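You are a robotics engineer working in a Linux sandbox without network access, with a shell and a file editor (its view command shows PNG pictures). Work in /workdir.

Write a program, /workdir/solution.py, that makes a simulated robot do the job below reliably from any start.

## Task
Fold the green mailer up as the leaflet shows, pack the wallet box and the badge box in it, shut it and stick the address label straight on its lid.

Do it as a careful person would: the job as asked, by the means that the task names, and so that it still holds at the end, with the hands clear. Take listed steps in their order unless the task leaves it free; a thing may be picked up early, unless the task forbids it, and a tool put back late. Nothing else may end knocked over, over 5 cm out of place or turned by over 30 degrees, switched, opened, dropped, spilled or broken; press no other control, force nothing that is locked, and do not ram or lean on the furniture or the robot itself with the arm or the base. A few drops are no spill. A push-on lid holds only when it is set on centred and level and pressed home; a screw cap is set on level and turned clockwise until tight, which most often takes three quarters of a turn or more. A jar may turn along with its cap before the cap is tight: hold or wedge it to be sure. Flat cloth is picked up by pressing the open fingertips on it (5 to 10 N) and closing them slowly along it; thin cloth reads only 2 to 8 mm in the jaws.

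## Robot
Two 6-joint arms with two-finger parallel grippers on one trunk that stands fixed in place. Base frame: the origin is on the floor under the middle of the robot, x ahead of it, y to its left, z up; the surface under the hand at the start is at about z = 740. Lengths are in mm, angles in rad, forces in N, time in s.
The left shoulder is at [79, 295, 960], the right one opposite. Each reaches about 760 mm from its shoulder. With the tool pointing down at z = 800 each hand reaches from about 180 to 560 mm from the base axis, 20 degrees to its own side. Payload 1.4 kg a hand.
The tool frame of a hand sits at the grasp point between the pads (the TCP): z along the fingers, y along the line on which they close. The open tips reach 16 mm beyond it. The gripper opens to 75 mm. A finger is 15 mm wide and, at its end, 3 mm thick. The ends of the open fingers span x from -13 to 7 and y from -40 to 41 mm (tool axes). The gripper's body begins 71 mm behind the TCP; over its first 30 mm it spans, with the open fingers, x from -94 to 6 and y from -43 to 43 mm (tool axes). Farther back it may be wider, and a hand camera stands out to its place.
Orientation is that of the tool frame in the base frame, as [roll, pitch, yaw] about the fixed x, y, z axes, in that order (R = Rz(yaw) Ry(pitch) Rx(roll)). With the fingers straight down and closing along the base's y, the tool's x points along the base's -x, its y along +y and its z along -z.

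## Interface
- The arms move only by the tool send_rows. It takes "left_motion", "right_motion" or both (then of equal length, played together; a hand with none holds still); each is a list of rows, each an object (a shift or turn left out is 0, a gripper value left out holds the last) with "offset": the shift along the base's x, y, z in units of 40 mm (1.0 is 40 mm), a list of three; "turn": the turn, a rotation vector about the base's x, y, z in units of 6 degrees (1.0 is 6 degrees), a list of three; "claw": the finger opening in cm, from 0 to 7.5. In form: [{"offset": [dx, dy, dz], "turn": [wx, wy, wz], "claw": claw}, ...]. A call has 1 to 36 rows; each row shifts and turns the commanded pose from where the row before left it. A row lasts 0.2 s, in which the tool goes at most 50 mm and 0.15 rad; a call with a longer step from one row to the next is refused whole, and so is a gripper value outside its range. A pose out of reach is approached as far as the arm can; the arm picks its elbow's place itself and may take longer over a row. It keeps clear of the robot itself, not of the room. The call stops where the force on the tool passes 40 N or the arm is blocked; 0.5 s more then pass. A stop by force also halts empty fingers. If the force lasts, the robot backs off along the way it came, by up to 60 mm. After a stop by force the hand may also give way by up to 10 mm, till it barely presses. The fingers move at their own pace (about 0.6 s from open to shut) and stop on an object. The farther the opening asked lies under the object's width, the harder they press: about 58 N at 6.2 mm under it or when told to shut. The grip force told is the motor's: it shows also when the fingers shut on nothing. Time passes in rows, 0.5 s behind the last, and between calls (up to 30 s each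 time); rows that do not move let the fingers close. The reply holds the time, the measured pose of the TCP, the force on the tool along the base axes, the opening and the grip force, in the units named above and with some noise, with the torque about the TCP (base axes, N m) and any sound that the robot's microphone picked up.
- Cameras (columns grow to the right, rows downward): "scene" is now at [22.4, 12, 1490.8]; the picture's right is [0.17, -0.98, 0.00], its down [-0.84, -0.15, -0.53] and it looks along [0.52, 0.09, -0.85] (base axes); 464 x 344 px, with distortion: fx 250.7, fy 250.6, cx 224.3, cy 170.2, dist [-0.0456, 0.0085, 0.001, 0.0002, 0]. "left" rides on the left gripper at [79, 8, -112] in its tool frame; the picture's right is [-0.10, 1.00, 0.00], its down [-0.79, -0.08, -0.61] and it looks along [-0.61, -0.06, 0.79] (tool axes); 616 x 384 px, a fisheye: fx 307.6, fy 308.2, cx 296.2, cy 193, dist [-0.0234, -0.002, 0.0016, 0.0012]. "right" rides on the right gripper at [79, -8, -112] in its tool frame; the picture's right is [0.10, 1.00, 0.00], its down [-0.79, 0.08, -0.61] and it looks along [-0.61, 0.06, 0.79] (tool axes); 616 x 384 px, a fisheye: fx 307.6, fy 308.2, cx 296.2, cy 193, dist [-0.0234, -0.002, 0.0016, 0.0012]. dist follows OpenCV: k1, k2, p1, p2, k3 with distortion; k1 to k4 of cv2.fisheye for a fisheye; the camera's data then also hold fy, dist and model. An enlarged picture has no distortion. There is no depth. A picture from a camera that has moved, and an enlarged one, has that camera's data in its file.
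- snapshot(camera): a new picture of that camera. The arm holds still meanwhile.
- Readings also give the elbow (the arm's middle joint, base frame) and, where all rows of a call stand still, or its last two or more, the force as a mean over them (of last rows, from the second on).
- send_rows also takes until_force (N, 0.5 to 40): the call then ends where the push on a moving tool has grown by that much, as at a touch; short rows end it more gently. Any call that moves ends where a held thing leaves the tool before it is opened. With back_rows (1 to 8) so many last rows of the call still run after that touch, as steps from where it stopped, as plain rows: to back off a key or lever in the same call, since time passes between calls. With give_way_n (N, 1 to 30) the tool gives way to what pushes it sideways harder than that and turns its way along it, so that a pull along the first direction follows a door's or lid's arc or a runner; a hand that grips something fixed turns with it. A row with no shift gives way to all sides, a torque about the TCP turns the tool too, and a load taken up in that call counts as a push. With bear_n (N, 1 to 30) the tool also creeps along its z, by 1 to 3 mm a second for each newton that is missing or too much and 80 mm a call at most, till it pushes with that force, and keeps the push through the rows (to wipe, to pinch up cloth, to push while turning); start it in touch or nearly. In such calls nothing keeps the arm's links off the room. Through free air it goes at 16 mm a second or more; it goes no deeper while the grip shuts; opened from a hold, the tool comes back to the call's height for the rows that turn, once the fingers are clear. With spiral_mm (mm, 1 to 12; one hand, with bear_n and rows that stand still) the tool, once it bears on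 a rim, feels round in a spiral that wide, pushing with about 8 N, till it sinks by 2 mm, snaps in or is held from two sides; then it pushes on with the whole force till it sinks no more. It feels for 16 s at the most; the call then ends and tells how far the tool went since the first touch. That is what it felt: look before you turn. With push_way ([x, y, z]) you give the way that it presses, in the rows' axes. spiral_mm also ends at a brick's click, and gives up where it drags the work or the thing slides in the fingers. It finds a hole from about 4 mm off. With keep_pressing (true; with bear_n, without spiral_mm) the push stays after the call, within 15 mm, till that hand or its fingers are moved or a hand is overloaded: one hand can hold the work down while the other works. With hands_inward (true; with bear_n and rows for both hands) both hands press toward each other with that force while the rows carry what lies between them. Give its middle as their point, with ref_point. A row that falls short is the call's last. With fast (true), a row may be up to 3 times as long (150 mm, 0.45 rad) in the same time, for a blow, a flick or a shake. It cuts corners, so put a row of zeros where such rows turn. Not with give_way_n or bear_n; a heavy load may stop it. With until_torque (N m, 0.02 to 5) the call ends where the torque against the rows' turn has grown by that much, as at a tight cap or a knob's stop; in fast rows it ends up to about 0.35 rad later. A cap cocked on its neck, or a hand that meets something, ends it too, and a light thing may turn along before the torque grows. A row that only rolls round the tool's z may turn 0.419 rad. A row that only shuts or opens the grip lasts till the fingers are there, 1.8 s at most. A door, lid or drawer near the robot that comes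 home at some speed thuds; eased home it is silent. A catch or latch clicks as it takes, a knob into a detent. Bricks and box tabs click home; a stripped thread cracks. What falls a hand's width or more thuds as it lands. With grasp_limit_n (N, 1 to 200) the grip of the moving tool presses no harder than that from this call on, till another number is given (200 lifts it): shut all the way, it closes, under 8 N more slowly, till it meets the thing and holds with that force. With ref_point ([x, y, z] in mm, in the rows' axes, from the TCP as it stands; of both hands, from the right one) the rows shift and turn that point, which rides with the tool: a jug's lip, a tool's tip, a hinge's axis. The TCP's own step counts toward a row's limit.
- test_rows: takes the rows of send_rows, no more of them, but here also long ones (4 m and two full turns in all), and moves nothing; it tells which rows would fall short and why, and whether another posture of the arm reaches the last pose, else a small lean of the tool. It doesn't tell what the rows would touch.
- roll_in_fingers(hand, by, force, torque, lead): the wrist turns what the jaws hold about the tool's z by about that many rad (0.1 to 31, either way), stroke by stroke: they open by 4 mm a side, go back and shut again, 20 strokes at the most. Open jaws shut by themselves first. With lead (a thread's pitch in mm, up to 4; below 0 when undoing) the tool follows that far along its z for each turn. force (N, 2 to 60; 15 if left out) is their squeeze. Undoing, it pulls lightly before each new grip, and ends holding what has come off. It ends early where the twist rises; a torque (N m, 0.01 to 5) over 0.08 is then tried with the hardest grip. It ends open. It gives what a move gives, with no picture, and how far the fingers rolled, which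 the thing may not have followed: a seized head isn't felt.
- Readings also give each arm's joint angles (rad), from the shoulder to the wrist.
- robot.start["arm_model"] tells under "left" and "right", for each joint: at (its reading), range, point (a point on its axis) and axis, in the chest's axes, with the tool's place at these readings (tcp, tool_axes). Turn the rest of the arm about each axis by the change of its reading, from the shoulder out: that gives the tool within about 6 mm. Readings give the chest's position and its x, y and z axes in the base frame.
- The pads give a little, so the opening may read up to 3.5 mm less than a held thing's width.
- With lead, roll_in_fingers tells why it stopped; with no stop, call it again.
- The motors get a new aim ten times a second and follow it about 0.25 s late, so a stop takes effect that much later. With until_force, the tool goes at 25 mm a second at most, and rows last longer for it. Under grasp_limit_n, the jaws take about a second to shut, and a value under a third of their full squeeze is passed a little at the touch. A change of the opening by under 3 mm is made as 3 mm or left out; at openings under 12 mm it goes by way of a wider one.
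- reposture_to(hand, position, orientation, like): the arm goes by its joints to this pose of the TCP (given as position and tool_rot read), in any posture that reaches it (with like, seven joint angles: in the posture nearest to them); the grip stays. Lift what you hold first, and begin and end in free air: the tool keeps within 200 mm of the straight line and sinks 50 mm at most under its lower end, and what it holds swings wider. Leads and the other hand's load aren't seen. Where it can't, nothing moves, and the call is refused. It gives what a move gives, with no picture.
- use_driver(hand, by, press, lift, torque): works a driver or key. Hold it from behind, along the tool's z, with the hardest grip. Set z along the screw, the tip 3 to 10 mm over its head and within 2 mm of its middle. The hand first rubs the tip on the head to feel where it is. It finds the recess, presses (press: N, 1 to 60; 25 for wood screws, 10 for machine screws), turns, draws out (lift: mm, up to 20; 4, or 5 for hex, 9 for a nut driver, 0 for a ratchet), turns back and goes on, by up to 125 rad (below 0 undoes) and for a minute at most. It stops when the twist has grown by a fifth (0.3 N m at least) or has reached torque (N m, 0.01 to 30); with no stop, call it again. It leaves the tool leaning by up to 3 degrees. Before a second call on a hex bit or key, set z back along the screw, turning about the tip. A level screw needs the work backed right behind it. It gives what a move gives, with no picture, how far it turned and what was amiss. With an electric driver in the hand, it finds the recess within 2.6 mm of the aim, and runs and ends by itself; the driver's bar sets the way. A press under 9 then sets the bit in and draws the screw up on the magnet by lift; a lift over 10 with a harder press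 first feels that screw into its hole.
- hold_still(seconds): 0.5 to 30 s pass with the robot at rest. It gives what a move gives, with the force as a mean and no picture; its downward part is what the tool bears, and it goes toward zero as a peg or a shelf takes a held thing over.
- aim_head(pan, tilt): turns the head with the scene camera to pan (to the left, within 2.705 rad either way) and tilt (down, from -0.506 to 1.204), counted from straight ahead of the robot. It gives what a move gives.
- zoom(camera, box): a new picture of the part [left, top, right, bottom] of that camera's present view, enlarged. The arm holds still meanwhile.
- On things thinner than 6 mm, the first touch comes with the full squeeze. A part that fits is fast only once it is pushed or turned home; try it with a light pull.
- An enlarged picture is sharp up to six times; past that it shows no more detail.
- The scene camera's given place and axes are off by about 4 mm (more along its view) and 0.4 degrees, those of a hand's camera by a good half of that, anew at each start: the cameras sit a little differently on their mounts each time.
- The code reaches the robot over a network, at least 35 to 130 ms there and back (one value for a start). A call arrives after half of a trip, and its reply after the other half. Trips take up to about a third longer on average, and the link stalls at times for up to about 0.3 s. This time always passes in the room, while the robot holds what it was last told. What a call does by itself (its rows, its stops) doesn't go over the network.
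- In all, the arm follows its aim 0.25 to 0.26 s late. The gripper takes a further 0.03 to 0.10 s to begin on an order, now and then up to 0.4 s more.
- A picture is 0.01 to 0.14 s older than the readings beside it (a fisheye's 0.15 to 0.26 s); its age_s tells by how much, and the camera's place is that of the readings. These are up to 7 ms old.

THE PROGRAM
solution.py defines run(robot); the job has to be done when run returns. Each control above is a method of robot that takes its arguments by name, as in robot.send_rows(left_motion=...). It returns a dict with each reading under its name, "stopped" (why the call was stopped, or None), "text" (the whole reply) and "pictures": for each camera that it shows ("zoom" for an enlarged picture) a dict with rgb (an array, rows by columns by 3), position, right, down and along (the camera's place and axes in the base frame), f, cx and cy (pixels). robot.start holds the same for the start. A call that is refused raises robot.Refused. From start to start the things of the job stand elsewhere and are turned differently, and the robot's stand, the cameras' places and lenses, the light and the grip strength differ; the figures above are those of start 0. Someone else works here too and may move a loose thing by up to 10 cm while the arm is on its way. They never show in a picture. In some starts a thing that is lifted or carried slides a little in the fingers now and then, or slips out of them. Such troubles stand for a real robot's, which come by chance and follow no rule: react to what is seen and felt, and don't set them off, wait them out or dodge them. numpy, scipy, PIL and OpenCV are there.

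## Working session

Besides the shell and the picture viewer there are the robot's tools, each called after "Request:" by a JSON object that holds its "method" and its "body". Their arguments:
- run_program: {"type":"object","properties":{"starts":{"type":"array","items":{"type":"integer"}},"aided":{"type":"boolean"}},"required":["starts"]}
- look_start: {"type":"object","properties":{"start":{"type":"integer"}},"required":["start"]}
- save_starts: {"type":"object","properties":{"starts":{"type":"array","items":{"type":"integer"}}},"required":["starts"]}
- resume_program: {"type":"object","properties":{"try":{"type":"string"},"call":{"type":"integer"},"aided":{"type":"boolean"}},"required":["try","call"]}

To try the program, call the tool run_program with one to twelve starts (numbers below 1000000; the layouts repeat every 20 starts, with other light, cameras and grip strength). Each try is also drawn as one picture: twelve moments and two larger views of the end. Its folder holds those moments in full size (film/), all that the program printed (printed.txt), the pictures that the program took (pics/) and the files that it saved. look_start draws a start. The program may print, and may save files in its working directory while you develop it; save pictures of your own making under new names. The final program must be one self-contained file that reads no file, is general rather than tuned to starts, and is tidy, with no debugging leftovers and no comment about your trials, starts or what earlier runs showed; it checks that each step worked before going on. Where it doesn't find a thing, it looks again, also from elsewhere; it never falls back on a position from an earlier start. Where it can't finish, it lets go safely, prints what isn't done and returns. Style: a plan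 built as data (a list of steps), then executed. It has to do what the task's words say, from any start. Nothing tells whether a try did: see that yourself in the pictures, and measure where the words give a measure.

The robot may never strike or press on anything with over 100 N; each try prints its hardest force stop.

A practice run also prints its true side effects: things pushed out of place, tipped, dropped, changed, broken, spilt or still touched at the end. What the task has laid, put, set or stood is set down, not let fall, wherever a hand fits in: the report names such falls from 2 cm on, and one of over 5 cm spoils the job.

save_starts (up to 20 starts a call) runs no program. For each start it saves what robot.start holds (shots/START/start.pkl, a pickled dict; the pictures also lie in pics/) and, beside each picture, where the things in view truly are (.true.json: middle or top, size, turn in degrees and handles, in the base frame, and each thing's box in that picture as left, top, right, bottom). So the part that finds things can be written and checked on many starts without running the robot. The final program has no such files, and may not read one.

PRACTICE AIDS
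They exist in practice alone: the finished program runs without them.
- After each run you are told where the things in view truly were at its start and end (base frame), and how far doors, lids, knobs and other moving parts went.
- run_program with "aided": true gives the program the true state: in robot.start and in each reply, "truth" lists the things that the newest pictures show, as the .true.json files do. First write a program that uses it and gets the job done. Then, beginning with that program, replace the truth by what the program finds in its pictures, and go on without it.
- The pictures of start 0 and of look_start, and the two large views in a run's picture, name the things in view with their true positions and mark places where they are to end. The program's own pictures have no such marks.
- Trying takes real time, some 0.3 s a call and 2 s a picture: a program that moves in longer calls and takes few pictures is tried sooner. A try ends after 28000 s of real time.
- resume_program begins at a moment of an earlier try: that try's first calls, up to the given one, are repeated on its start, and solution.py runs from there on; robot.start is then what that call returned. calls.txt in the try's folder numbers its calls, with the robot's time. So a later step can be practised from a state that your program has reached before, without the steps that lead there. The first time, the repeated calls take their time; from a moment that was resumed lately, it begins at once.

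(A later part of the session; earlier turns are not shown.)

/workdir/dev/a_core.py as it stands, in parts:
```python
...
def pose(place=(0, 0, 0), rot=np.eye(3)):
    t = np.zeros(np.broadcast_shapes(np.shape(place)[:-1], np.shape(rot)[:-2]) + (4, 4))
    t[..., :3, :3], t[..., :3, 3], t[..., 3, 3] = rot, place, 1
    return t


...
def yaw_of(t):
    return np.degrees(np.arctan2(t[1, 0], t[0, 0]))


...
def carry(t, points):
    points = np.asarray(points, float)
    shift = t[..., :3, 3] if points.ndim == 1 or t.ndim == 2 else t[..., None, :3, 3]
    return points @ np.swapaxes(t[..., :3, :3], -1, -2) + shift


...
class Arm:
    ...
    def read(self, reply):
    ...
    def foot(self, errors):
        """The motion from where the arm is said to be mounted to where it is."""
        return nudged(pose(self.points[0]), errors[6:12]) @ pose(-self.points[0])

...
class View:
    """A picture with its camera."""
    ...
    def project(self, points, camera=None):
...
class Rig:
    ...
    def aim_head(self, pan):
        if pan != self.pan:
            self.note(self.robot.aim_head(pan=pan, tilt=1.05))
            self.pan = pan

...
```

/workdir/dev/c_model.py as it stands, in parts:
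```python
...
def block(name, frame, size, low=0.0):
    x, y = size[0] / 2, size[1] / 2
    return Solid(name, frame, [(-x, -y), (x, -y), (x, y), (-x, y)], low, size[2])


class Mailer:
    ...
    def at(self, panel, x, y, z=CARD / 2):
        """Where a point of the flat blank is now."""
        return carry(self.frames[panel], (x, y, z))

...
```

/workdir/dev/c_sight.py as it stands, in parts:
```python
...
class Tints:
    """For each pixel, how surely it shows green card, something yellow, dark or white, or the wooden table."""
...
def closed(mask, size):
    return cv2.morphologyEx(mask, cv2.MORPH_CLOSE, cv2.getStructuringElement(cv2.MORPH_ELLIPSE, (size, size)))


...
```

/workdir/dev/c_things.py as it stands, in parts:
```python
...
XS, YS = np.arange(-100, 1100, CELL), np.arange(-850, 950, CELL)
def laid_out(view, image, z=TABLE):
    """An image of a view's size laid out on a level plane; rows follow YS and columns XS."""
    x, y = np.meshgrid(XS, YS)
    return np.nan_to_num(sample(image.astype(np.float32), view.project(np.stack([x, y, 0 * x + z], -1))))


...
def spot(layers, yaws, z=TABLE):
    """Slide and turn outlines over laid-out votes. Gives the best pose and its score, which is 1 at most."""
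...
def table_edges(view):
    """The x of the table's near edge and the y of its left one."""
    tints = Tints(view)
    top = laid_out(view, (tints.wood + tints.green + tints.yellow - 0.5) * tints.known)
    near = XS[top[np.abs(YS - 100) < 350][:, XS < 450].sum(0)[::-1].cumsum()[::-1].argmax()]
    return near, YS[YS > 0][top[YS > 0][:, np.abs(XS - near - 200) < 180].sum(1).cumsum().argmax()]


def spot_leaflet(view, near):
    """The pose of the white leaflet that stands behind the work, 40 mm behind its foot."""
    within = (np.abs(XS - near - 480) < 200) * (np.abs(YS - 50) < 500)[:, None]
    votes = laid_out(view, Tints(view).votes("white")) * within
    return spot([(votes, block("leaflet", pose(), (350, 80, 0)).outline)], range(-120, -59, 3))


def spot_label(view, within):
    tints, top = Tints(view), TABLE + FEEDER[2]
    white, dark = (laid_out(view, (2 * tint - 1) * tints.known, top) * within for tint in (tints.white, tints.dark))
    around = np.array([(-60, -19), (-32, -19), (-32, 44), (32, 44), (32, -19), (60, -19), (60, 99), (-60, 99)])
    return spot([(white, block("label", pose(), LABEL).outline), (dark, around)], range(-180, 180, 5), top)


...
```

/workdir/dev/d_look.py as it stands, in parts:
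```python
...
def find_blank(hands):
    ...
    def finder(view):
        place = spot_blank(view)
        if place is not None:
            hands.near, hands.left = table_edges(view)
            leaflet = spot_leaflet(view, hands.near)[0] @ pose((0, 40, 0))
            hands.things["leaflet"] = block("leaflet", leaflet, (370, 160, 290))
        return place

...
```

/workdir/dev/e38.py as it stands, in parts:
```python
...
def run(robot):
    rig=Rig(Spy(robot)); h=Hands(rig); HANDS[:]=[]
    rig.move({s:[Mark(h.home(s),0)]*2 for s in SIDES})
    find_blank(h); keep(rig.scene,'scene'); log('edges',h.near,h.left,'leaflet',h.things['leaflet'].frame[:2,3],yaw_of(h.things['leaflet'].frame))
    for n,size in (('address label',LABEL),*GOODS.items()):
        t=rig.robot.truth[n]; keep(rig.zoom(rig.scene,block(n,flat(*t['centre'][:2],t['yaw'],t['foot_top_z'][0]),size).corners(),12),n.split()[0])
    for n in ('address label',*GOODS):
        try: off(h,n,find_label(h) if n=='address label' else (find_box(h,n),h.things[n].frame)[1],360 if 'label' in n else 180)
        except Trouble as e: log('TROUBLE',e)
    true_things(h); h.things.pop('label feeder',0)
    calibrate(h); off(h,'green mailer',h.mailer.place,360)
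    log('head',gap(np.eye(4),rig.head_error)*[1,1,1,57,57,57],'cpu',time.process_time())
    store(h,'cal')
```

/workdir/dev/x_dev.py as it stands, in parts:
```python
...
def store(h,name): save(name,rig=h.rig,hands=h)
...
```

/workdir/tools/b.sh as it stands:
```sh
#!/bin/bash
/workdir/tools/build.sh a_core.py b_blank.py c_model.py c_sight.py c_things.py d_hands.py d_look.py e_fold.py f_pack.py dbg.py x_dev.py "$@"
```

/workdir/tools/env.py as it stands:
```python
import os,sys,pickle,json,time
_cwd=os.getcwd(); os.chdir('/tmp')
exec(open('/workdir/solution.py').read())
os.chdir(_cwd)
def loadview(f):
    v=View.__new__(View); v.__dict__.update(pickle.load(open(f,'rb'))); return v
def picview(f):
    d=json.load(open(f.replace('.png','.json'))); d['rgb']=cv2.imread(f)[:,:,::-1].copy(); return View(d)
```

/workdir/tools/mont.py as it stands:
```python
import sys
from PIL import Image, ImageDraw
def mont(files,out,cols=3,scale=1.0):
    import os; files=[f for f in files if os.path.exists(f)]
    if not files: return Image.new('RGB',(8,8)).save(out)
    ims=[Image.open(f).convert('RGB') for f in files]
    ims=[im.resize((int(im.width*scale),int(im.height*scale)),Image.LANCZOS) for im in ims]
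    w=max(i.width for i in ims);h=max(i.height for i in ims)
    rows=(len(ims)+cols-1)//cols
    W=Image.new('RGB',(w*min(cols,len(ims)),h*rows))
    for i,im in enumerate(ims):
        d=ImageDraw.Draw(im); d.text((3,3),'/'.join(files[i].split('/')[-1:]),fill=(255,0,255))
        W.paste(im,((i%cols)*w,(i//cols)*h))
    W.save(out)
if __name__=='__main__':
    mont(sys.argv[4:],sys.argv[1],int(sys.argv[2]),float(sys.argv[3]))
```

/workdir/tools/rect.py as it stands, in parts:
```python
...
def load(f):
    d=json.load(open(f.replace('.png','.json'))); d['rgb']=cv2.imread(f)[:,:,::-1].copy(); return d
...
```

```bash
cd /workdir; cat dev/f_pack.py; cat dev/e36.py dev/e37.py
```

```text
# ---------------------------------------------------------------- packing

def box_routes(start, stops, goal, tilt=0):
    """Poses of a box on its way through some stops to a goal, where it is tilted, for each way round that it can turn."""
    places = np.array([start[:3, 3], *stops, goal[:3, 3]])
    lengths = np.linalg.norm(np.diff(places, axis=0), axis=1)
    places = np.vstack([places[:1]] + [np.linspace(a, b, int(length / 45) + 2)[1:]
                                       for a, b, length in zip(places, places[1:], lengths)])
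    gone = np.r_[0, np.linalg.norm(np.diff(places[:, :2], axis=0), axis=1).cumsum()]
    shares = np.minimum(gone / max(gone[-1] - 150, gone[-1] / 2, 1), 1)
    least = wrap(yaw_of(goal) - yaw_of(start), 180)
    return [pose(places, turn(goal[:3, 0], shares * tilt) @ turn(UP, yaw_of(start) + shares * by))
            for by in (least, least - 180 * np.sign(least))]


def plan_carry(hands, name, routes):
    """The ease of the best grasp and route for a box, the tool's poses along it, and the route."""
    width = GOODS[name][1]
    rots = np.concatenate([turn((0, 1, 0), face * np.arange(-30, 51, 10)) @ pointing(face=(face, 0, 0)) for face in (1, -1)])
    grasps = hand_on(rots, (0, 0, 5) + 6 * rots[:, :, 2] * (1, 1, 0))
    options = []
    for route in routes:
        paths = route @ grasps[:, None]
        scores = hands.rate("left", np.concatenate([raised(paths[:, :1], 30), paths], 1),
                            [75, 75] + [width + 4] * (len(route) - 1), touched=(name, "front wall", "back wall", "lid"))
        merits = np.minimum(scores, 0.8) - 0.2 * rots[:, 2, 2] - 0.01 * len(options)
        options.append((merits.max(), scores[merits.argmax()], paths[merits.argmax()], route))
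    return max(options, key=lambda option: option[0])[1:]


def carry_box(hands, name, path, route):
    """Take a box across its width, carry it low and set it down."""
    rig, arm, width = hands.rig, hands.arms["left"], GOODS[name][1]
    hands.travel("left", raised(path[0], 30), 75)
    rig.settle("left", 3, 2)
    rig.move({"left": [path[0], Mark(path[0], 0, rows=7)]}, step=10, grasp_limit_n=16)
    if abs(arm.width - width) > 5:
        raise Trouble(f"the {name} isn't between the fingers")
    rig.move({"left": list(path[1:-2])}, step=16)
    rig.settle("left", 2, 2)
    if abs(arm.width - width) > 5:
        raise Trouble(f"the {name} slipped out")
    rig.move({"left": [path[-2], Mark(path[-1], force=-1.5 * UP), Mark(path[-1], width + 8, rows=4),
                       raised(path[-1], 20), path[-3]]}, step=8)
    hands.things[name] = block(name, flat(*route[-1, :2, 3], yaw_of(route[-1])), GOODS[name])


def pack(hands, name):
    """Lay a box in the middle of the mailer, on top of what is there."""
    m, start = hands.mailer, hands.things[name].frame
    stops = [start[:3, 3] + 28 * UP] + [m.at("base", *p) for p in ((-215, -20, 32), (-160, -20, 76), (0, -8, 76), (0, 5, 48))]
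    score, path, route = plan_carry(hands, name, box_routes(start, stops, m.place @ pose((0, 13, hands.floor + 7)), 13))
    need(score, f"pack the {name}")
    carry_box(hands, name, path, route)
    hands.floor += GOODS[name][2]
    del hands.things[name]


# ---------------------------------------------------------------- shutting

def pinch_lid(hands, side, shapes, other):
    """Hold the upright lid by reaching over its flat wing."""
    way = WAY[side]
    fingers = turn(UP, way * np.arange(-10, 61, 10)) @ (-way, 0, 0)
    grasps = np.concatenate([hand((way * 59, y, CARD / 2), fingers, face * np.cross(fingers, UP))
                             for face in (1, -1) for y in (145, 160, 172)])
    paths = np.stack([shapes[0].frames["lid"] @ grasps @ pose((0, 0, -d)) for d in (95, 45, 0, 0)], 1)
    scores = hands.rate(side, paths, [36, 36, 36, 3], shapes[:1] * 3 + [shapes[-4]], ("lid", f"{side} wing"), other)
    need(scores.max(), "hold the lid")
    outside, _, grasp, _ = paths[scores.argmax()]
    hands.travel(side, outside, 36)
    hands.rig.move({side: [grasp, Mark(grasp, 0, rows=5), Mark(grasp, force=-6 * UP, rows=4)]}, step=12, grasp_limit_n=50)
    return [Mark(grasp, rows=3), Mark(grasp, 36, rows=4), outside]


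# The front fingertip's way round the crease of a wing or the flap: outward and forward of the crease, the opening,
# the fold's angle and the push for each 100 mm of crease.
TAB_IN = [(37, 10, 10, 20, 2.4), (33, 20, 20, 37, 2.8), (25, 29, 32, 55, 2.6), (14, 35, 42, 73, 2.2), (0, 36, 46, 93, 2),
          (-20, 33, 43, 123, 1.8), (-38, 31, 39, 140, 1.5)]
TAB_OUT = [(-38, 27, 30, 150, 0), (-38, 65, 72, 100, 0), (30, 65, 72, 90, 0)]


def fold_tab(hands, side, tab):
    """Funnel a wing or the flap between the jaws, one finger behind the lid, and squeeze it toward the lid."""
    m, rig, holder = hands.mailer.folded({"lid": min(hands.mailer.angles["lid"], 6)}), hands.rig, OTHER[side]
    _, _, at, out = PANELS[tab]
    start, along, length = m.angles[tab], np.cross(out, UP), 1.5 if tab == "flap" else 0.9
    first = [(*(turn(UP, start) @ (r, -off, 0))[:2], 10, start, 0) for r, off in ((60, 30), (38, 14))]
    moments = np.array(first + [moment for moment in TAB_IN if moment[3] > start + 8] + TAB_OUT)
    shapes, widths = [m.folded({tab: angle}) for angle in moments[:, 3]], moments[:, 2]
    places = carry(m.frames["lid"], at + (WAY[side] * 15 * (tab == "flap"), 0, 0) + moments[:, :2] @ (out, UP))
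    fingers = turn(UP, np.arange(-45, 46, 7.5)) @ -out
    rots = m.frames["lid"][:3, :3] @ np.concatenate([turn(along, slant) @ pointing(fingers, face * np.cross(fingers, UP))
                                                     for slant in (0, -12, 12) for face in (1, -1)])
    forward = rots[:, None, :, 1] * np.sign(rots[:, None, :, 1] @ m.way(UP, "lid"))[..., None]
    paths = holding(rots[:, None], TIP, places - forward * widths[:, None] / 2)
    scores = hands.rate(side, paths, widths, shapes, (tab, "lid"))
    best = (np.minimum(scores, 1.1) - np.linspace(0, 0.15, len(scores))).argmax()
    need(scores[best], f"fold the {tab}")
    filled = filling(hands.arms[side], paths[best], 45)
    hands.draw_back(side)
    if tab == "flap":
        leave = pinch_lid(hands, holder, shapes, filled)
    else:
        hold, room = hands.find_hold(holder, [(0, 2), (-20, 2), (20, 2)], shapes, filled)
        need(room, "hold the mailer down")
        hands.press(holder, hold, 11)
        leave = [Mark(hold.tool, rows=2), raised(hold.tool, 25)]
    marks = [Mark(tool, width, shape.way(UP, tab) * push * length, gradual=True)
             for tool, width, shape, push in zip(paths[best], widths, shapes, moments[:, 4])]
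    hands.travel(side, marks[0].tool, widths[0])
    rig.follow({side: marks[1:-3]}, slips=2, grasp_limit_n=15)
    rig.move({side: [marks[-3]._replace(rows=4)]}, slips=2)
    rig.wait(12)
    rig.move({side: [marks[-2]._replace(rows=5), marks[-1]]}, step=10, slips=2)
    hands.mailer = shapes[-1]
    hands.draw_back(side)
    rig.move({holder: leave}, step=15)


def side_holds(mailer, side, outward=80):
    """Poses in which the open fingertips stand on the top of a side wall, clear of the lid's way."""
    way = WAY[side]
    return np.array([holding(mailer.place[:3, :3] @ turn((1, 0, 0), 0) @ turn((0, 1, 0), way * lean) @ pointing(face=(-way, 0, 0)),
                             (7, 0, 16), mailer.at("base", way * outward, 0, WALL + 5 * np.tan(np.radians(lean))))
                     for lean in (15, 22, 30)])


# The jaws astride the lid's front edge: the angles of lid and flap, the hand's tilt, the opening, and the two pushes.
LID_DOWN = [(15, 88, 0, 75, 3, 0), (30, 88, 2, 75, 3.2, 0), (44, 88, 10, 62, 3, 0), (48, 117, 14, 33, 3, 2.6),
            (55, 117, 20, 33, 2.7, 2.6), (62, 117, 27, 33, 2.4, 2.6), (69, 117, 32, 33, 2.2, 2.6),
            (72, 100, 14, 50, 2.4, 0), (78, 92, 5, 75, 2.4, 0), (87, 90, 3, 75, 3, 0)]


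def plan_lid(hands, side):
    m, way, holder = hands.mailer, WAY[side], OTHER[side]
    start = m.angles["lid"]
    moments = np.array([(start, 88, start / 5, 75, 0, 0)] * 3 + [moment for moment in LID_DOWN if moment[0] > min(start + 5, 45)])
    shapes, widths = [m.folded({"lid": lid, "flap": flap}) for lid, flap in moments[:, :2]], moments[:, 3]
    offs, lifts = np.r_[12, 12, 2, np.zeros(len(moments) - 3)], np.r_[50, np.zeros(len(moments) - 1)]
    paths = []
    for x in (0, 20):
        places = np.array([shape.at("lid", way * x, 180, -off) + lift * UP for shape, off, lift in zip(shapes, offs, lifts)])
        for lean in range(0, 51, 10):
            for face in (1, -1):
                rots = m.place[:3, :3] @ turn((1, 0, 0), moments[:, 2]) @ turn((0, 1, 0), way * lean) @ pointing(face=(face, 0, 0))
                back = rots[:, :, 1] * np.sign(rots[:, :, 1] @ m.way((0, 1, 0)))[:, None]
                paths.append(holding(rots, TIP, places - back * widths[:, None] / 2 - 5.5 * np.sin(np.radians(lean)) * rots[:, :, 2]))
    paths, holds, options = np.array(paths), side_holds(m, holder), []
    rooms = hands.rate(holder, np.stack([raised(holds, 25), holds, holds, holds], 1), 50, [m, *shapes[2::len(shapes) // 3][:3]],
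                       (*side_walls(holder), f"{holder} front ear", f"{holder} back ear", f"{holder} wing", "lid"))
    for index, (hold, room) in enumerate(zip(holds, rooms)):
        scores = hands.rate(side, paths, widths, shapes, ("lid", "flap"), filling(hands.arms[holder], hold, 50))
        best = (np.minimum(scores, 1) - np.linspace(0, 0.1, len(scores))).argmax()
        options.append((min(scores[best], room, 0.9), -index, paths[best]))
    score, index, path = max(options, key=lambda option: option[:2])
    marks = [Mark(tool, width, on_lid * shape.way(UP, "lid") + on_flap * shape.way(UP, "flap"), gradual=True)
             for tool, shape, (_, _, _, width, on_lid, on_flap) in zip(path, shapes, moments)]
    return score, side, -index, marks


def shut_lid(hands):
    """Lower the lid with one fingertip while the other holds the flap in, so that it passes inside the front wall."""
    m, rig = hands.mailer, hands.rig
    score, side, index, marks = max((plan_lid(hands, side) for side in SIDES), key=lambda option: option[0])
    need(score, "shut the lid")
    holder = OTHER[side]
    hands.draw_back(side)
    for outward in (81, 77, 73):
        hands.press(holder, Mark(side_holds(m, holder, outward)[index], 50), 15)
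        if hands.arms[holder].miss()[2] < 4:
            break
        hands.let_go(holder, 45)
    hands.travel(side, marks[0].tool, 75)
    rig.move({side: marks[1:3]}, step=10)
    rig.follow({side: marks[3:]}, every_way=True, slips=2, grasp_limit_n=12)
    rig.move({side: [marks[-1]._replace(force=-14 * UP, rows=6)]})
    rig.wait(5)
    hands.mailer = m.folded({"lid": 90, "flap": 90, "left wing": 90, "right wing": 90})
def lab(h,tag,side='right'):
    rig=h.rig; a=rig.arms[side]; p=carry(a.tool(),(0,0,40))
    z=rig.zoom('scene',rig.scene,p+np.array([(-55,-65,0),(55,65,0),(-55,65,-30),(55,-65,0)])); keep(z,tag)
    t=rig.robot.truth['address label']; log(tag,t['centre'],t['yaw'],t['tilt'],t['foot_top_z'],t['size'],'tip',a.tip(),'push',a.push(),a.width)
def run(robot):
    h=resume(robot,'081_start14/end'); rig=h.rig
    h.mailer=h.mailer.folded({'lid':91,'flap':89}); true_things(h)
    t=rig.robot.truth['address label']; L=flat(t['centre'][0],t['centre'][1]-3,t['yaw'],815)
    arm=rig.arms['right']; p=20
    f=turn((1,0,0),-p)@turn(UP,15)@(0,1,0); n=turn((1,0,0),-p)@UP
    tools=np.array([L@hand((0,-28.5,0),f,s*np.cross(f,n)) for s in (1,-1)])
    sc=ease(arm,tools,20,h.solids(),tips=True); log(sc); g=tools[sc.argmax()]
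    back=pose(L[:3,:3]@(0,-35,0))@g
    h.travel('right',back,26); rig.settle('right',2,2); lab(h,'a'); keep(rig.look('right'),'a_h')
    rig.move({'right':[g]},step=8); rig.settle('right',2,2); lab(h,'b'); keep(rig.look('right'),'b_h')
    rig.move({'right':[Mark(g,0,rows=6)]},grasp_limit_n=15); lab(h,'c'); keep(rig.look('right'),'c_h')
    for i,z in enumerate((15,35,70)):
        rig.move({'right':[pose(L[:3,:3]@(0,0.27*z,z))@g]},step=5,slips=1); lab(h,f'd{i}'); keep(rig.look('right'),f'd{i}_h')
    store(h,'held')
def lab(h,tag,side='right'):
    rig=h.rig; a=rig.arms[side]; m=h.mailer
    z=rig.zoom('scene',rig.scene,carry(m.place,[(-70,-70,30),(100,60,90),(-70,60,90),(100,-70,30)])); keep(z,tag)
    t=rig.robot.truth['address label']; M=rig.robot.truth.get('green mailer',dict(centre=[435,33],yaw=-96)); F=inv(flat(*M['centre'][:2],M['yaw']))
    log(tag,carry(F,t['centre']),t['yaw']-M['yaw'],t['tilt'],t['foot_top_z'],'tip',carry(inv(m.place),a.tip()),'push',a.push(),a.width,M['centre'],M['yaw'])
def run(robot):
    h=resume(robot,'083_start14/held'); rig=h.rig; m=h.mailer; arm=rig.arms['right']
    G=m.place@pose((15,0,60.5))
    f=turn(UP,15)@(0,1,0); own=[hand((0,0,0),f,s*np.cross(f,UP)) for s in (1,-1)][1]
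    def at(hh,p=20,back=0): return G@pose((0,-28.5-back+ (71-np.sqrt(71**2-min(hh,30)**2)),hh),turn((1,0,0),-p))@own
    log(arm.solve(at(5))[1],ease(arm,np.array([at(5),at(40)]),0,h.solids(),tips=True))
    h.travel('right',at(70),0); rig.move({'right':[at(38)]},step=8); rig.settle('right',1.2,3); lab(h,'a')
    rig.move({'right':[at(22),at(13)]},step=4); lab(h,'b')
    rig.move({'right':[at(5)]},step=4); lab(h,'c'); keep(rig.look('right'),'c_h')
    rot=m.place[:3,:3]@turn((0,1,0),-25)@pointing(face=(1,0,0)); hold=hand_on(rot,carry(G,(0,15,1)))
    log(ease(rig.arms['left'],hold[None],30,h.solids(),tips=True,other=h.filled('right')))
    h.press('left',Mark(hold,30),8); lab(h,'d')
    rig.move({'right':[Mark(at(5)@pose((0,0,0)),8,rows=3)]},slips=1); rig.move({'right':[raised(at(5),4)]}); lab(h,'e'); keep(rig.look('right'),'e_h')
    rig.move({'right':[raised(at(5,back=12),4)]},step=4); lab(h,'f'); keep(rig.look('right'),'f_h')
    rig.move({'right':[raised(at(5,back=40),4)]},step=4); lab(h,'g'); keep(rig.look('right'),'g_h')
    h.let_go('left'); h.draw_back('left'); lab(h,'h'); keep(rig.look('right'),'h_h')
    store(h,'laid')
```

Request:
{"method": "run_program", "body": {"starts": [0,2,13], "aided": true}}

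```text
start 0: the program ran to its end; ended at 66 s after 41 calls; force stops 0; side effects: none; picture: runs/086_start0/film.png
truly, at the start (base frame, mm): green mailer middle [420.0, 78.0, 741.0], turned -69.0 degrees; wallet box middle [583.0, 266.0, 751.0], turned -171.0 degrees; green mailer inside top [424.0, 80.0, 743.0], turned -69.0 degrees; badge box middle [429.0, 450.0, 748.0], turned -175.0 degrees; address label middle [433.0, -249.0, 815.0], turned -88.0 degrees; green mailer left wall top middle [367.0, 214.0, 741.0], turned to -0.0 degrees (shut 90.0, open 0.0); green mailer left inner wall middle [356.0, 244.0, 741.0], turned to -0.0 degrees (shut 90.0, open 0.0); green mailer left outer wall middle [379.0, 184.0, 741.0], turned to 0.0 degrees (shut 90.0, open 0.0); green mailer left front ear middle [309.0, 145.0, 741.0], turned to -0.0 degrees (shut 90.0, open 0.0); green mailer front wall middle [345.0, 49.0, 741.0], turned to 0.0 degrees (shut 90.0, open 0.0); green mailer left back ear middle [457.0, 202.0, 741.0], turned to 0.0 degrees (shut 90.0, open 0.0); green mailer right front ear middle [382.0, -46.0, 741.0], turned to -0.0 degrees (shut 90.0, open 0.0); green mailer back wall middle [496.0, 107.0, 741.0], turned to -0.0 degrees (shut 90.0, open 0.0); green mailer left lid wing middle [536.0, 223.0, 741.0], turned to -0.0 degrees (shut 90.0, open 0.0); green mailer right outer wall middle [460.0, -27.0, 741.0], turned to -0.0 degrees (shut 90.0, open 0.0); green mailer right wall top middle [472.0, -58.0, 741.0], turned to -0.0 degrees (shut 90.0, open 0.0)
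truly, at the end (base frame, mm): green mailer middle [420.0, 78.0, 741.0], turned -69.0 degrees; wallet box middle [583.0, 266.0, 751.0], turned -171.0 degrees; green mailer inside top [424.0, 80.0, 743.0], turned -69.0 degrees; badge box middle [429.0, 450.0, 748.0], turned -175.0 degrees; address label middle [433.0, -249.0, 815.0], turned -88.0 degrees; green mailer left inner wall middle [356.0, 244.0, 741.0], turned to -0.0 degrees (shut 90.0, open 0.0); green mailer left wall top middle [367.0, 214.0, 741.0], turned to -0.0 degrees (shut 90.0, open 0.0); label feeder middle [473.0, -247.0, 777.0], turned -88.0 degrees; green mailer left outer wall middle [379.0, 184.0, 741.0], turned to 0.0 degrees (shut 90.0, open 0.0); green mailer left front ear middle [309.0, 145.0, 741.0], turned to -0.0 degrees (shut 90.0, open 0.0); green mailer left back ear middle [457.0, 202.0, 741.0], turned to 0.0 degrees (shut 90.0, open 0.0); hanger bar middle [475.0, -696.0, 746.0], turned 180.0 degrees; green mailer left lid wing middle [536.0, 223.0, 741.0], turned to -0.0 degrees (shut 90.0, open 0.0)
truly, parts that move: green mailer left wall top turns from 90 (shut) to 0 (open) degrees: -0 at the start, -0 to -0 on the way, -0 at the end; green mailer left inner wall turns from 90 (shut) to 0 (open) degrees: -0 at the start, -0 to -0 on the way, -0 at the end; green mailer left outer wall turns from 90 (shut) to 0 (open) degrees: 0 at the start, 0 to 0 on the way, 0 at the end; green mailer left front ear turns from 90 (shut) to 0 (open) degrees: -0 at the start, -0 to -0 on the way, -0 at the end; green mailer front wall turns from 90 (shut) to 0 (open) degrees: 0 at the start, 0 to 0 on the way, 0 at the end; green mailer left back ear turns from 90 (shut) to 0 (open) degrees: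 0 at the start, 0 to 0 on the way, 0 at the end; green mailer right front ear turns from 90 (shut) to 0 (open) degrees: -0 at the start, -0 to -0 on the way, -0 at the end; green mailer back wall turns from 90 (shut) to 0 (open) degrees: -0 at the start, -0 to -0 on the way, -0 at the end

start 2: the program ran to its end; ended at 69 s after 41 calls; force stops 0; side effects: none; picture: runs/086_start2/film.png
truly, at the start (base frame, mm): green mailer middle [255.0, -146.0, 741.0], turned -81.0 degrees; wallet box middle [357.0, 123.0, 749.0], turned 59.0 degrees; green mailer inside top [259.0, -146.0, 743.0], turned -81.0 degrees; badge box middle [496.0, 209.0, 748.0], turned -73.0 degrees; address label middle [243.0, -499.0, 815.0], turned -51.0 degrees; green mailer right outer wall middle [273.0, -258.0, 741.0], turned to -0.0 degrees (shut 90.0, open 0.0); green mailer right wall top middle [278.0, -290.0, 741.0], turned to -0.0 degrees (shut 90.0, open 0.0); green mailer left wall top middle [231.0, -2.0, 741.0], turned to -0.0 degrees (shut 90.0, open 0.0); green mailer left inner wall middle [226.0, 29.0, 741.0], turned to -0.0 degrees (shut 90.0, open 0.0); green mailer left back ear middle [317.0, -32.0, 741.0], turned to 0.0 degrees (shut 90.0, open 0.0); green mailer left outer wall middle [236.0, -35.0, 741.0], turned to -0.0 degrees (shut 90.0, open 0.0); green mailer right back ear middle [350.0, -234.0, 741.0], turned to 0.0 degrees (shut 90.0, open 0.0); green mailer right inner wall middle [283.0, -322.0, 741.0], turned to -0.0 degrees (shut 90.0, open 0.0); green mailer right front ear middle [193.0, -260.0, 741.0], turned to -0.0 degrees (shut 90.0, open 0.0); green mailer left lid wing middle [398.0, -28.0, 741.0], turned to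 0.0 degrees (shut 90.0, open 0.0); green mailer back wall middle [335.0, -133.0, 741.0], turned to -0.0 degrees (shut 90.0, open 0.0)
truly, at the end (base frame, mm): green mailer middle [255.0, -146.0, 741.0], turned -81.0 degrees; wallet box middle [357.0, 123.0, 749.0], turned 59.0 degrees; green mailer inside top [259.0, -146.0, 743.0], turned -81.0 degrees; badge box middle [496.0, 209.0, 748.0], turned -73.0 degrees; address label middle [243.0, -499.0, 815.0], turned -51.0 degrees; label feeder middle [274.0, -473.0, 777.0], turned -51.0 degrees; green mailer right inner wall middle [283.0, -322.0, 741.0], turned to -0.0 degrees (shut 90.0, open 0.0); green mailer right wall top middle [278.0, -290.0, 741.0], turned to -0.0 degrees (shut 90.0, open 0.0); green mailer right outer wall middle [273.0, -258.0, 741.0], turned to -0.0 degrees (shut 90.0, open 0.0); green mailer right front ear middle [193.0, -260.0, 741.0], turned to -0.0 degrees (shut 90.0, open 0.0); green mailer right back ear middle [350.0, -234.0, 741.0], turned to 0.0 degrees (shut 90.0, open 0.0); green mailer right lid wing middle [428.0, -212.0, 741.0], turned to 0.0 degrees (shut 90.0, open 0.0); green mailer front wall middle [175.0, -159.0, 741.0], turned to 0.0 degrees (shut 90.0, open 0.0); green mailer back wall middle [335.0, -133.0, 741.0], turned to -0.0 degrees (shut 90.0, open 0.0); green mailer lid middle [413.0, -120.0, 741.0], turned to -0.0 degrees (shut 90.0, open 0.0)
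truly, parts that move: green mailer right outer wall turns from 90 (shut) to 0 (open) degrees: -0 at the start, -0 to -0 on the way, -0 at the end; green mailer right wall top turns from 90 (shut) to 0 (open) degrees: -0 at the start, -0 to -0 on the way, -0 at the end; green mailer left wall top turns from 90 (shut) to 0 (open) degrees: -0 at the start, -0 to -0 on the way, -0 at the end; green mailer left inner wall turns from 90 (shut) to 0 (open) degrees: -0 at the start, -0 to -0 on the way, -0 at the end; green mailer left back ear turns from 90 (shut) to 0 (open) degrees: 0 at the start, 0 to 0 on the way, 0 at the end; green mailer left outer wall turns from 90 (shut) to 0 (open) degrees: -0 at the start, -0 to -0 on the way, -0 at the end; green mailer right back ear turns from 90 (shut) to 0 (open) degrees: 0 at the start, 0 to 0 on the way, 0 at the end; green mailer right inner wall turns from 90 (shut) to 0 (open) degrees: -0 at the start, -0 to -0 on the way, -0 at the end

start 13: the program ran to its end; ended at 72 s after 45 calls; force stops 0; side effects: none; picture: runs/086_start13/film.png
truly, at the start (base frame, mm): green mailer middle [303.0, -37.0, 741.0], turned -111.0 degrees; wallet box middle [372.0, 220.0, 749.0], turned -3.0 degrees; green mailer inside top [306.0, -38.0, 743.0], turned -111.0 degrees; badge box middle [234.0, 401.0, 748.0], turned -9.0 degrees; address label middle [316.0, -344.0, 815.0], turned -80.0 degrees; green mailer left inner wall middle [367.0, 129.0, 741.0], turned to -0.0 degrees (shut 90.0, open 0.0); green mailer right outer wall middle [262.0, -142.0, 741.0], turned to -0.0 degrees (shut 90.0, open 0.0); green mailer right back ear middle [340.0, -161.0, 741.0], turned to 0.0 degrees (shut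 90.0, open 0.0); green mailer left wall top middle [355.0, 99.0, 741.0], turned to -0.0 degrees (shut 90.0, open 0.0); green mailer right wall top middle [250.0, -173.0, 741.0], turned to -0.0 degrees (shut 90.0, open 0.0); green mailer back wall middle [378.0, -66.0, 741.0], turned to -0.0 degrees (shut 90.0, open 0.0); green mailer left outer wall middle [343.0, 68.0, 741.0], turned to -0.0 degrees (shut 90.0, open 0.0); green mailer right inner wall middle [238.0, -203.0, 741.0], turned to -0.0 degrees (shut 90.0, open 0.0); green mailer right front ear middle [191.0, -104.0, 741.0], turned to -0.0 degrees (shut 90.0, open 0.0); green mailer left front ear middle [265.0, 87.0, 741.0], turned to -0.0 degrees (shut 90.0, open 0.0); green mailer front wall middle [227.0, -8.0, 741.0], turned to 0.0 degrees (shut 90.0, open 0.0)
truly, at the end (base frame, mm): green mailer middle [303.0, -37.0, 741.0], turned -111.0 degrees; wallet box middle [372.0, 220.0, 749.0], turned -3.0 degrees; green mailer inside top [306.0, -38.0, 743.0], turned -111.0 degrees; badge box middle [234.0, 401.0, 748.0], turned -9.0 degrees; address label middle [316.0, -344.0, 815.0], turned -80.0 degrees; label feeder middle [355.0, -337.0, 777.0], turned -80.0 degrees; green mailer right inner wall middle [238.0, -203.0, 741.0], turned to -0.0 degrees (shut 90.0, open 0.0); green mailer right wall top middle [250.0, -173.0, 741.0], turned to -0.0 degrees (shut 90.0, open 0.0); green mailer right back ear middle [340.0, -161.0, 741.0], turned to 0.0 degrees (shut 90.0, open 0.0); green mailer right outer wall middle [262.0, -142.0, 741.0], turned to -0.0 degrees (shut 90.0, open 0.0); hanger bar middle [325.0, -746.0, 746.0], turned 180.0 degrees; green mailer right lid wing middle [419.0, -182.0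, 741.0], turned to 0.0 degrees (shut 90.0, open 0.0); green mailer left inner wall middle [367.0, 129.0, 741.0], turned to -0.0 degrees (shut 90.0, open 0.0); green mailer right front ear middle [191.0, -104.0, 741.0], turned to -0.0 degrees (shut 90.0, open 0.0); green mailer left wall top middle [355.0, 99.0, 741.0], turned to -0.0 degrees (shut 90.0, open 0.0); green mailer left front ear middle [265.0, 87.0, 741.0], turned to -0.0 degrees (shut 90.0, open 0.0)
truly, parts that move: green mailer left inner wall turns from 90 (shut) to 0 (open) degrees: -0 at the start, -0 to -0 on the way, -0 at the end; green mailer right outer wall turns from 90 (shut) to 0 (open) degrees: -0 at the start, -0 to -0 on the way, -0 at the end; green mailer right back ear turns from 90 (shut) to 0 (open) degrees: 0 at the start, 0 to 0 on the way, 0 at the end; green mailer left wall top turns from 90 (shut) to 0 (open) degrees: -0 at the start, -0 to -0 on the way, -0 at the end; green mailer right wall top turns from 90 (shut) to 0 (open) degrees: -0 at the start, -0 to -0 on the way, -0 at the end; green mailer back wall turns from 90 (shut) to 0 (open) degrees: -0 at the start, -0 to -0 on the way, -0 at the end; green mailer left outer wall turns from 90 (shut) to 0 (open) degrees: -0 at the start, -0 to -0 on the way, -0 at the end; green mailer right inner wall turns from 90 (shut) to 0 (open) degrees: -0 at the start, -0 to -0 on the way, -0 at the end
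```

```bash
cd /workdir; for s in 0 2 13; do echo == $s; sed -e 's/  */ /g' -e 's/\[ /[/g' -e 's/\.0\b//g' runs/086_start$s/log.txt | cut -c1-160; tail -3 runs/086_start$s/printed.txt; done; python3 tools/mont.py /tmp/m.png 3 1 runs/086_start{0,2,13}/scene.png runs/086_start{0,2,13}/address.png
```

```text
== 0
1 run l 266,455,959 m-1,0,1 f0,0,0 w0 M=[420,78,741]-69 t0
1 run r 266,-457,961 m-1,2,-1 f0,0,0 w0 
edges 248 610 leaflet [880. 154.] -90
address label [433. -241.] [0. 8.] 0.1
wallet box [580. 275.] [-4. 9.] 0.4
badge box [426. 458.] [-4. 8.] 1.3
l True [2.3 8.5 -2.2 -0.3 -0. -2. ]
l True [0.2 1. -1. -0.2 0.3 -0.3]
l True [-1.1 0.3 -0.5 0.2 0.1 0.5]
l True [0.1 0.6 -0.7 0.4 -0.3 0.1]
l True [0.5 1.3 0.1 -0.3 0. 0.2]
l True [0.2 0.8 0.6 -0.2 0. -0. ]
l True [1. 0.7 0.2 0. 0.1 -0.1]
r True [-10.9 12.4 -7.5 4.1 -2.8 -0.9]
r True [3. -5.3 -3.5 0.4 0.2 0.4]
r True [-1.4 1.5 -1.5 -0.6 -0.1 -0.1]
r True [-3. 0.6 2.3 0.2 0.2 0.1]
r True [0.4 -0.6 -0. -0.1 -0.1 -0. ]
green mailer [425. 85.] [5. 7.] 0.8
head [2.9 -6.7 5.2 0. -0.1 -0.4] cpu 7.188652048
saved cal at call 41
== 2
1 run l 265,456,959 m0,-1,1 f0,0,0 w0 M=[255,-146,741]-81 t0
1 run r 263,-458,960 m2,3,0 f0,0,0 w0 
edges 188 442 leaflet [871.8 -214.2] -96.00000000000001
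address label [243. -511.] [0. -12.] 0.1
wallet box [356. 113.] [-0. -10.] -0.9
badge box [495. 198.] [-1. -10.] -0.3
l True [8.6 1.6 -2.8 2.5 0.6 -2. ]
l True [0.6 -2. 0.9 0.3 0.2 -0.2]
l True [-0.9 0.5 0.1 0.1 -0.1 0.1]
l True [0.1 -0.1 1.4 -0.2 -0.1 0.1]
l True [2.1 0.8 -1. 0. -0.1 -0.5]
r True [-8.8 -2. -1.1 1.5 -2.1 -0.6]
r True [4.9 -1.8 -1.8 0.3 -0.1 0.6]
r True [-0.1 2.7 -2.1 -0.7 0.2 -0.5]
r True [-2.6 2. 0.6 0. -0.3 0.1]
r True [-0.7 1.6 0.8 0.2 0. 0.2]
r True [0.6 0.6 -0.5 -0. 0.2 -0. ]
r True [-0.1 -0. 1.5 -0.3 0.2 0. ]
green mailer [256. -149.] [1. -3.] 0.5
head [-6.2 -3.4 4.4 -0.3 -0.1 -0.1] cpu 7.564325781
saved cal at call 41
== 13
1 run l 264,458,961 m1,-3,-1 f0,0,0 w0 M=[303,-37,741]-111 t0
1 run r 262,-457,956 m3,2,4 f0,0,2 w0 
edges 192 550 leaflet [740. -138.] -90
address label [317. -346.] [1. -2.] -0.7
wallet box [376. 218.] [4. -2.] 0.8
badge box [239. 399.] [5. -2.] -0.5
l True [-0.6 -3.8 -7.4 0.2 -2.3 1.3]
l True [0.9 -3.5 -1. -0. 0.4 -0.4]
l True [-0.9 1.3 1.1 0.3 -0.2 0.5]
l True [-0.2 0.8 -0.2 -0.1 -0. -0.1]
l True [-1.4 -0.1 -0. 0.2 0.1 0.1]
l True [-0.4 1.8 0.4 -0.1 0.1 -0.1]
l True [0.6 -0.5 0.4 -0.1 -0.2 -0.2]
r True [-2.9 6.1 -7.8 3.3 -4.2 1.3]
r True [3.4 -1.5 -1.9 0.7 -0. 0.4]
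r True [1.1 -0.4 0.4 -0. 0.4 -0.1]
r True [-2.7 1.4 0.7 -0.3 0.1 -0.2]
r True [-1.5 1.4 0.7 -0.2 0.4 -0. ]
r True [-0.4 -0.8 -0.9 -0. 0.2 0.2]
r True [0.2 -0.6 0.5 -0.1 -0.2 0.1]
green mailer [311. -38.] [8. -1.] -0.1
head [4.9 -13.3 5.5 -0.6 -0.4 -0.2] cpu 8.379732016
saved cal at call 45
```

View /tmp/m.png

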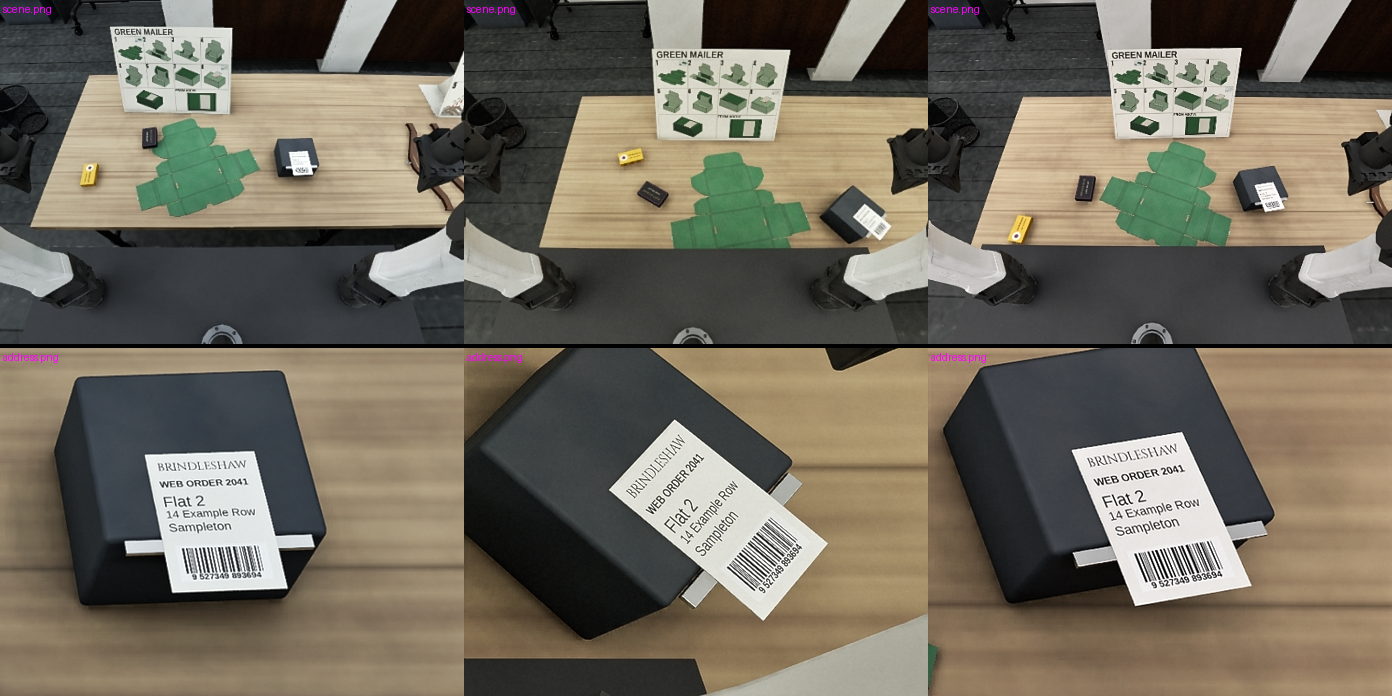

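```bash
cd /workdir; python3 - <<'E'
import re
s=open('dev/c_things.py').read()
old=s[s.index('def spot_leaflet'):s.index('def spot_label')]
new='''def spot_leaflet(view, near):
    """The pose of the foot of the white leaflet that stands behind the work."""
    tints, within = Tints(view), (np.abs(XS - near - 480) < 200) * (np.abs(YS - 50) < 500)[:, None]
    sheet = closed(laid_out(view, tints.white), 15) * laid_out(view, 1 - tints.dark)
    votes = (2 * sheet - 1) * laid_out(view, tints.known) * within
    return spot([(votes, np.array([(-178, 0), (178, 0), (188, 60), (-188, 60)]))], range(-120, -59, 3))


'''
open('dev/c_things.py','w').write(s.replace(old,new))
E
tools/b.sh e38.py; cat > tools/t5.py <<'E'
exec(open('/workdir/tools/env.py').read())
import glob
out=[]
vs=[loadview(f) for f in sorted(glob.glob('/workdir/runs/086*/scene.view'))]+[View(pickle.load(open(f'/workdir/shots/{n}/start.pkl','rb'))['pictures']['scene']) for n in range(20)]
for i,v in enumerate(vs):
    near,left=table_edges(v); p,s=spot_leaflet(v,near); print(i-3,near,left,p[:2,3],round(yaw_of(p)),round(s,2),end=' | ')
    im=v.rgb[:,:,::-1].copy(); at=v.project(carry(p,[(-178,0,0),(178,0,0)])).astype(int); cv2.line(im,tuple(at[0].tolist()),tuple(at[1].tolist()),(0,0,255),2)
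    out.append(cv2.resize(im[:220],None,fx=.6,fy=.6))
out+=[out[0]*0]*(25-len(out))
cv2.imwrite('/tmp/m.png',np.vstack([np.hstack(out[i:i+5]) for i in range(0,25,5)]))
E
python3 tools/t5.py
```

```text
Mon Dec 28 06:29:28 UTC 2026
-3 248.0 610.0 [820. 258.] -90 0.54 | -2 192.0 550.0 [ 596. -110.] -90 0.61 | -1 188.0 442.0 [580. -66.] -90 0.66 | 0 248.0 610.0 [816. 154.] -90 0.56 | 1 200.0 614.0 [ 568. -258.] -117 0.56 | 2 188.0 370.0 [724. 358.] -66 0.6 | 3 188.0 606.0 [ 680. -174.] -90 0.57 | 4 188.0 554.0 [ 696. -342.] -120 0.44 | 5 200.0 542.0 [ 608. -258.] -117 0.56 | 6 200.0 498.0 [ 700. -414.] -120 0.31 | 7 200.0 574.0 [ 716. -198.] -117 0.59 | 8 256.0 658.0 [ 572. -250.] -105 0.53 | 9 184.0 538.0 [660.  58.] -114 0.35 | 10 244.0 554.0 [ 560. -334.] -117 0.5 | 11 196.0 506.0 [ 812. -370.] -90 0.47 | 12 292.0 490.0 [832.  54.] -117 0.39 | 13 196.0 530.0 [672. -22.] -90 0.52 | 14 288.0 594.0 [872.  78.] -90 0.55 | 15 196.0 486.0 [ 692. -118.] -72 0.42 | 16 248.0 498.0 [ 648. -442.] -120 0.29 | 17 200.0 566.0 [680.  82.] -93 0.62 | 18 192.0 550.0 [ 564. -314.] -117 0.49 | 19 188.0 502.0 [ 684. -230.] -90 0.57 | 
```

View /tmp/m.png

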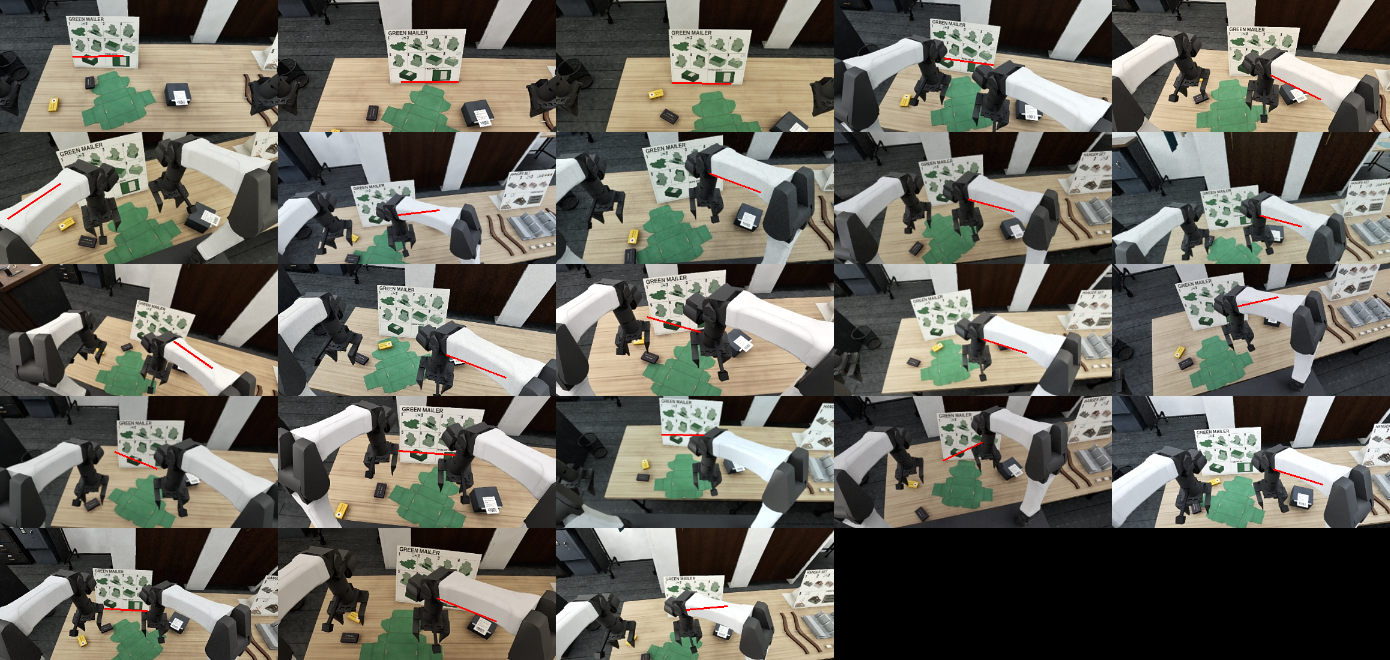

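```bash
cd /workdir; cat > /tmp/t.py <<'E'
exec(open('/workdir/tools/env.py').read())
import glob
out=[]
for f in sorted(glob.glob('/workdir/runs/086*/scene.view')):
    v=loadview(f); t=Tints(v)
    im=np.stack([laid_out(v,t.white),laid_out(v,t.green),laid_out(v,t.wood)],-1)
    out.append((np.rot90(im,1)[:,::-1]*255).astype(np.uint8))
cv2.imwrite('/tmp/m.png',np.hstack(out))
E
python3 /tmp/t.py
```

```text
(no output)
```

View /tmp/m.png

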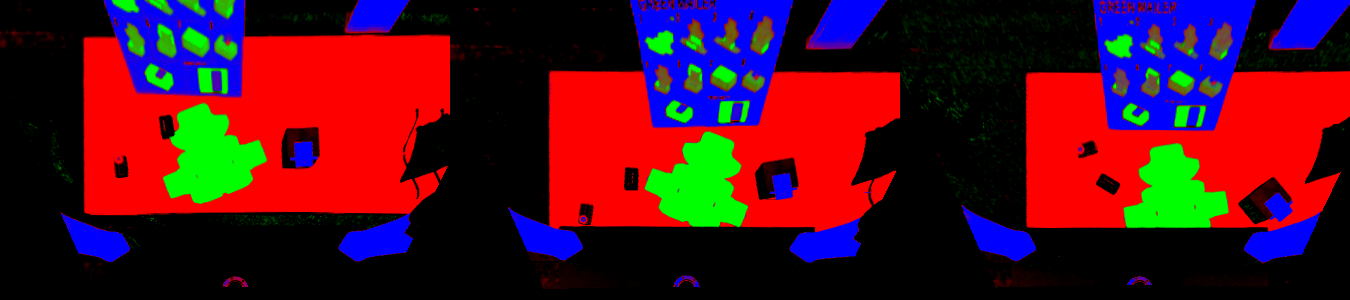

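```bash
cd /workdir; python3 - <<'E'
s=open('dev/c_things.py').read()
old=s[s.index('def spot_leaflet'):s.index('def spot_label')]
new='''def spot_leaflet(view, near):
    """The pose of the white leaflet that stands behind the work, 60 mm behind its foot."""
    tints, within = Tints(view), (np.abs(XS - near - 520) < 240) * (np.abs(YS - 50) < 550)[:, None]
    votes = laid_out(view, (tints.white + 0.6 * tints.green - 3 * tints.wood) * tints.known) * within
    return spot([(votes, block("leaflet", pose(), (420, 120, 0)).outline)], range(-102, -77, 3))


'''
s=s.replace(old,new)
open('dev/c_things.py','w').write(s)
s=open('dev/d_look.py').read()
s=s.replace('''spot_leaflet(view, hands.near)[0] @ pose((0, 40, 0))
            hands.things["leaflet"] = block("leaflet", leaflet, (370, 160, 290))''','''spot_leaflet(view, hands.near)[0]
            hands.things["leaflet"] = block("leaflet", leaflet, (430, 120, 290))''')
open('dev/d_look.py','w').write(s)
s=open('dev/e38.py').read()
s=s.replace("    store(h,'cal')","    store(h,'cal'); away(h)")
open('dev/e38.py','w').write(s)
open('dev/x_dev.py','a').write('''def away(h):
    h.rig.robot.aim_head(pan=2.5,tilt=-0.4)
''')
E
tools/b.sh e38.py; sed -i 's/+\[View(pickle.*$//; s/(-178,0,0),(178,0,0)/(-210,-60,0),(210,-60,0)/; s/out+=\[out\[0\]\*0\]\*(25/out+=[out[0]*0]*(20/; s/range(0,25,5)/range(0,20,5)/; s/086\*/08[6-8]*/' tools/t5.py; python3 tools/t5.py
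```

```text
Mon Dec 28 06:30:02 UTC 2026
-3 248.0 610.0 [780. 194.] -93 0.6 | -2 192.0 550.0 [656. -70.] -90 0.7 | -1 188.0 442.0 [640. -94.] -90 0.76 | 
```

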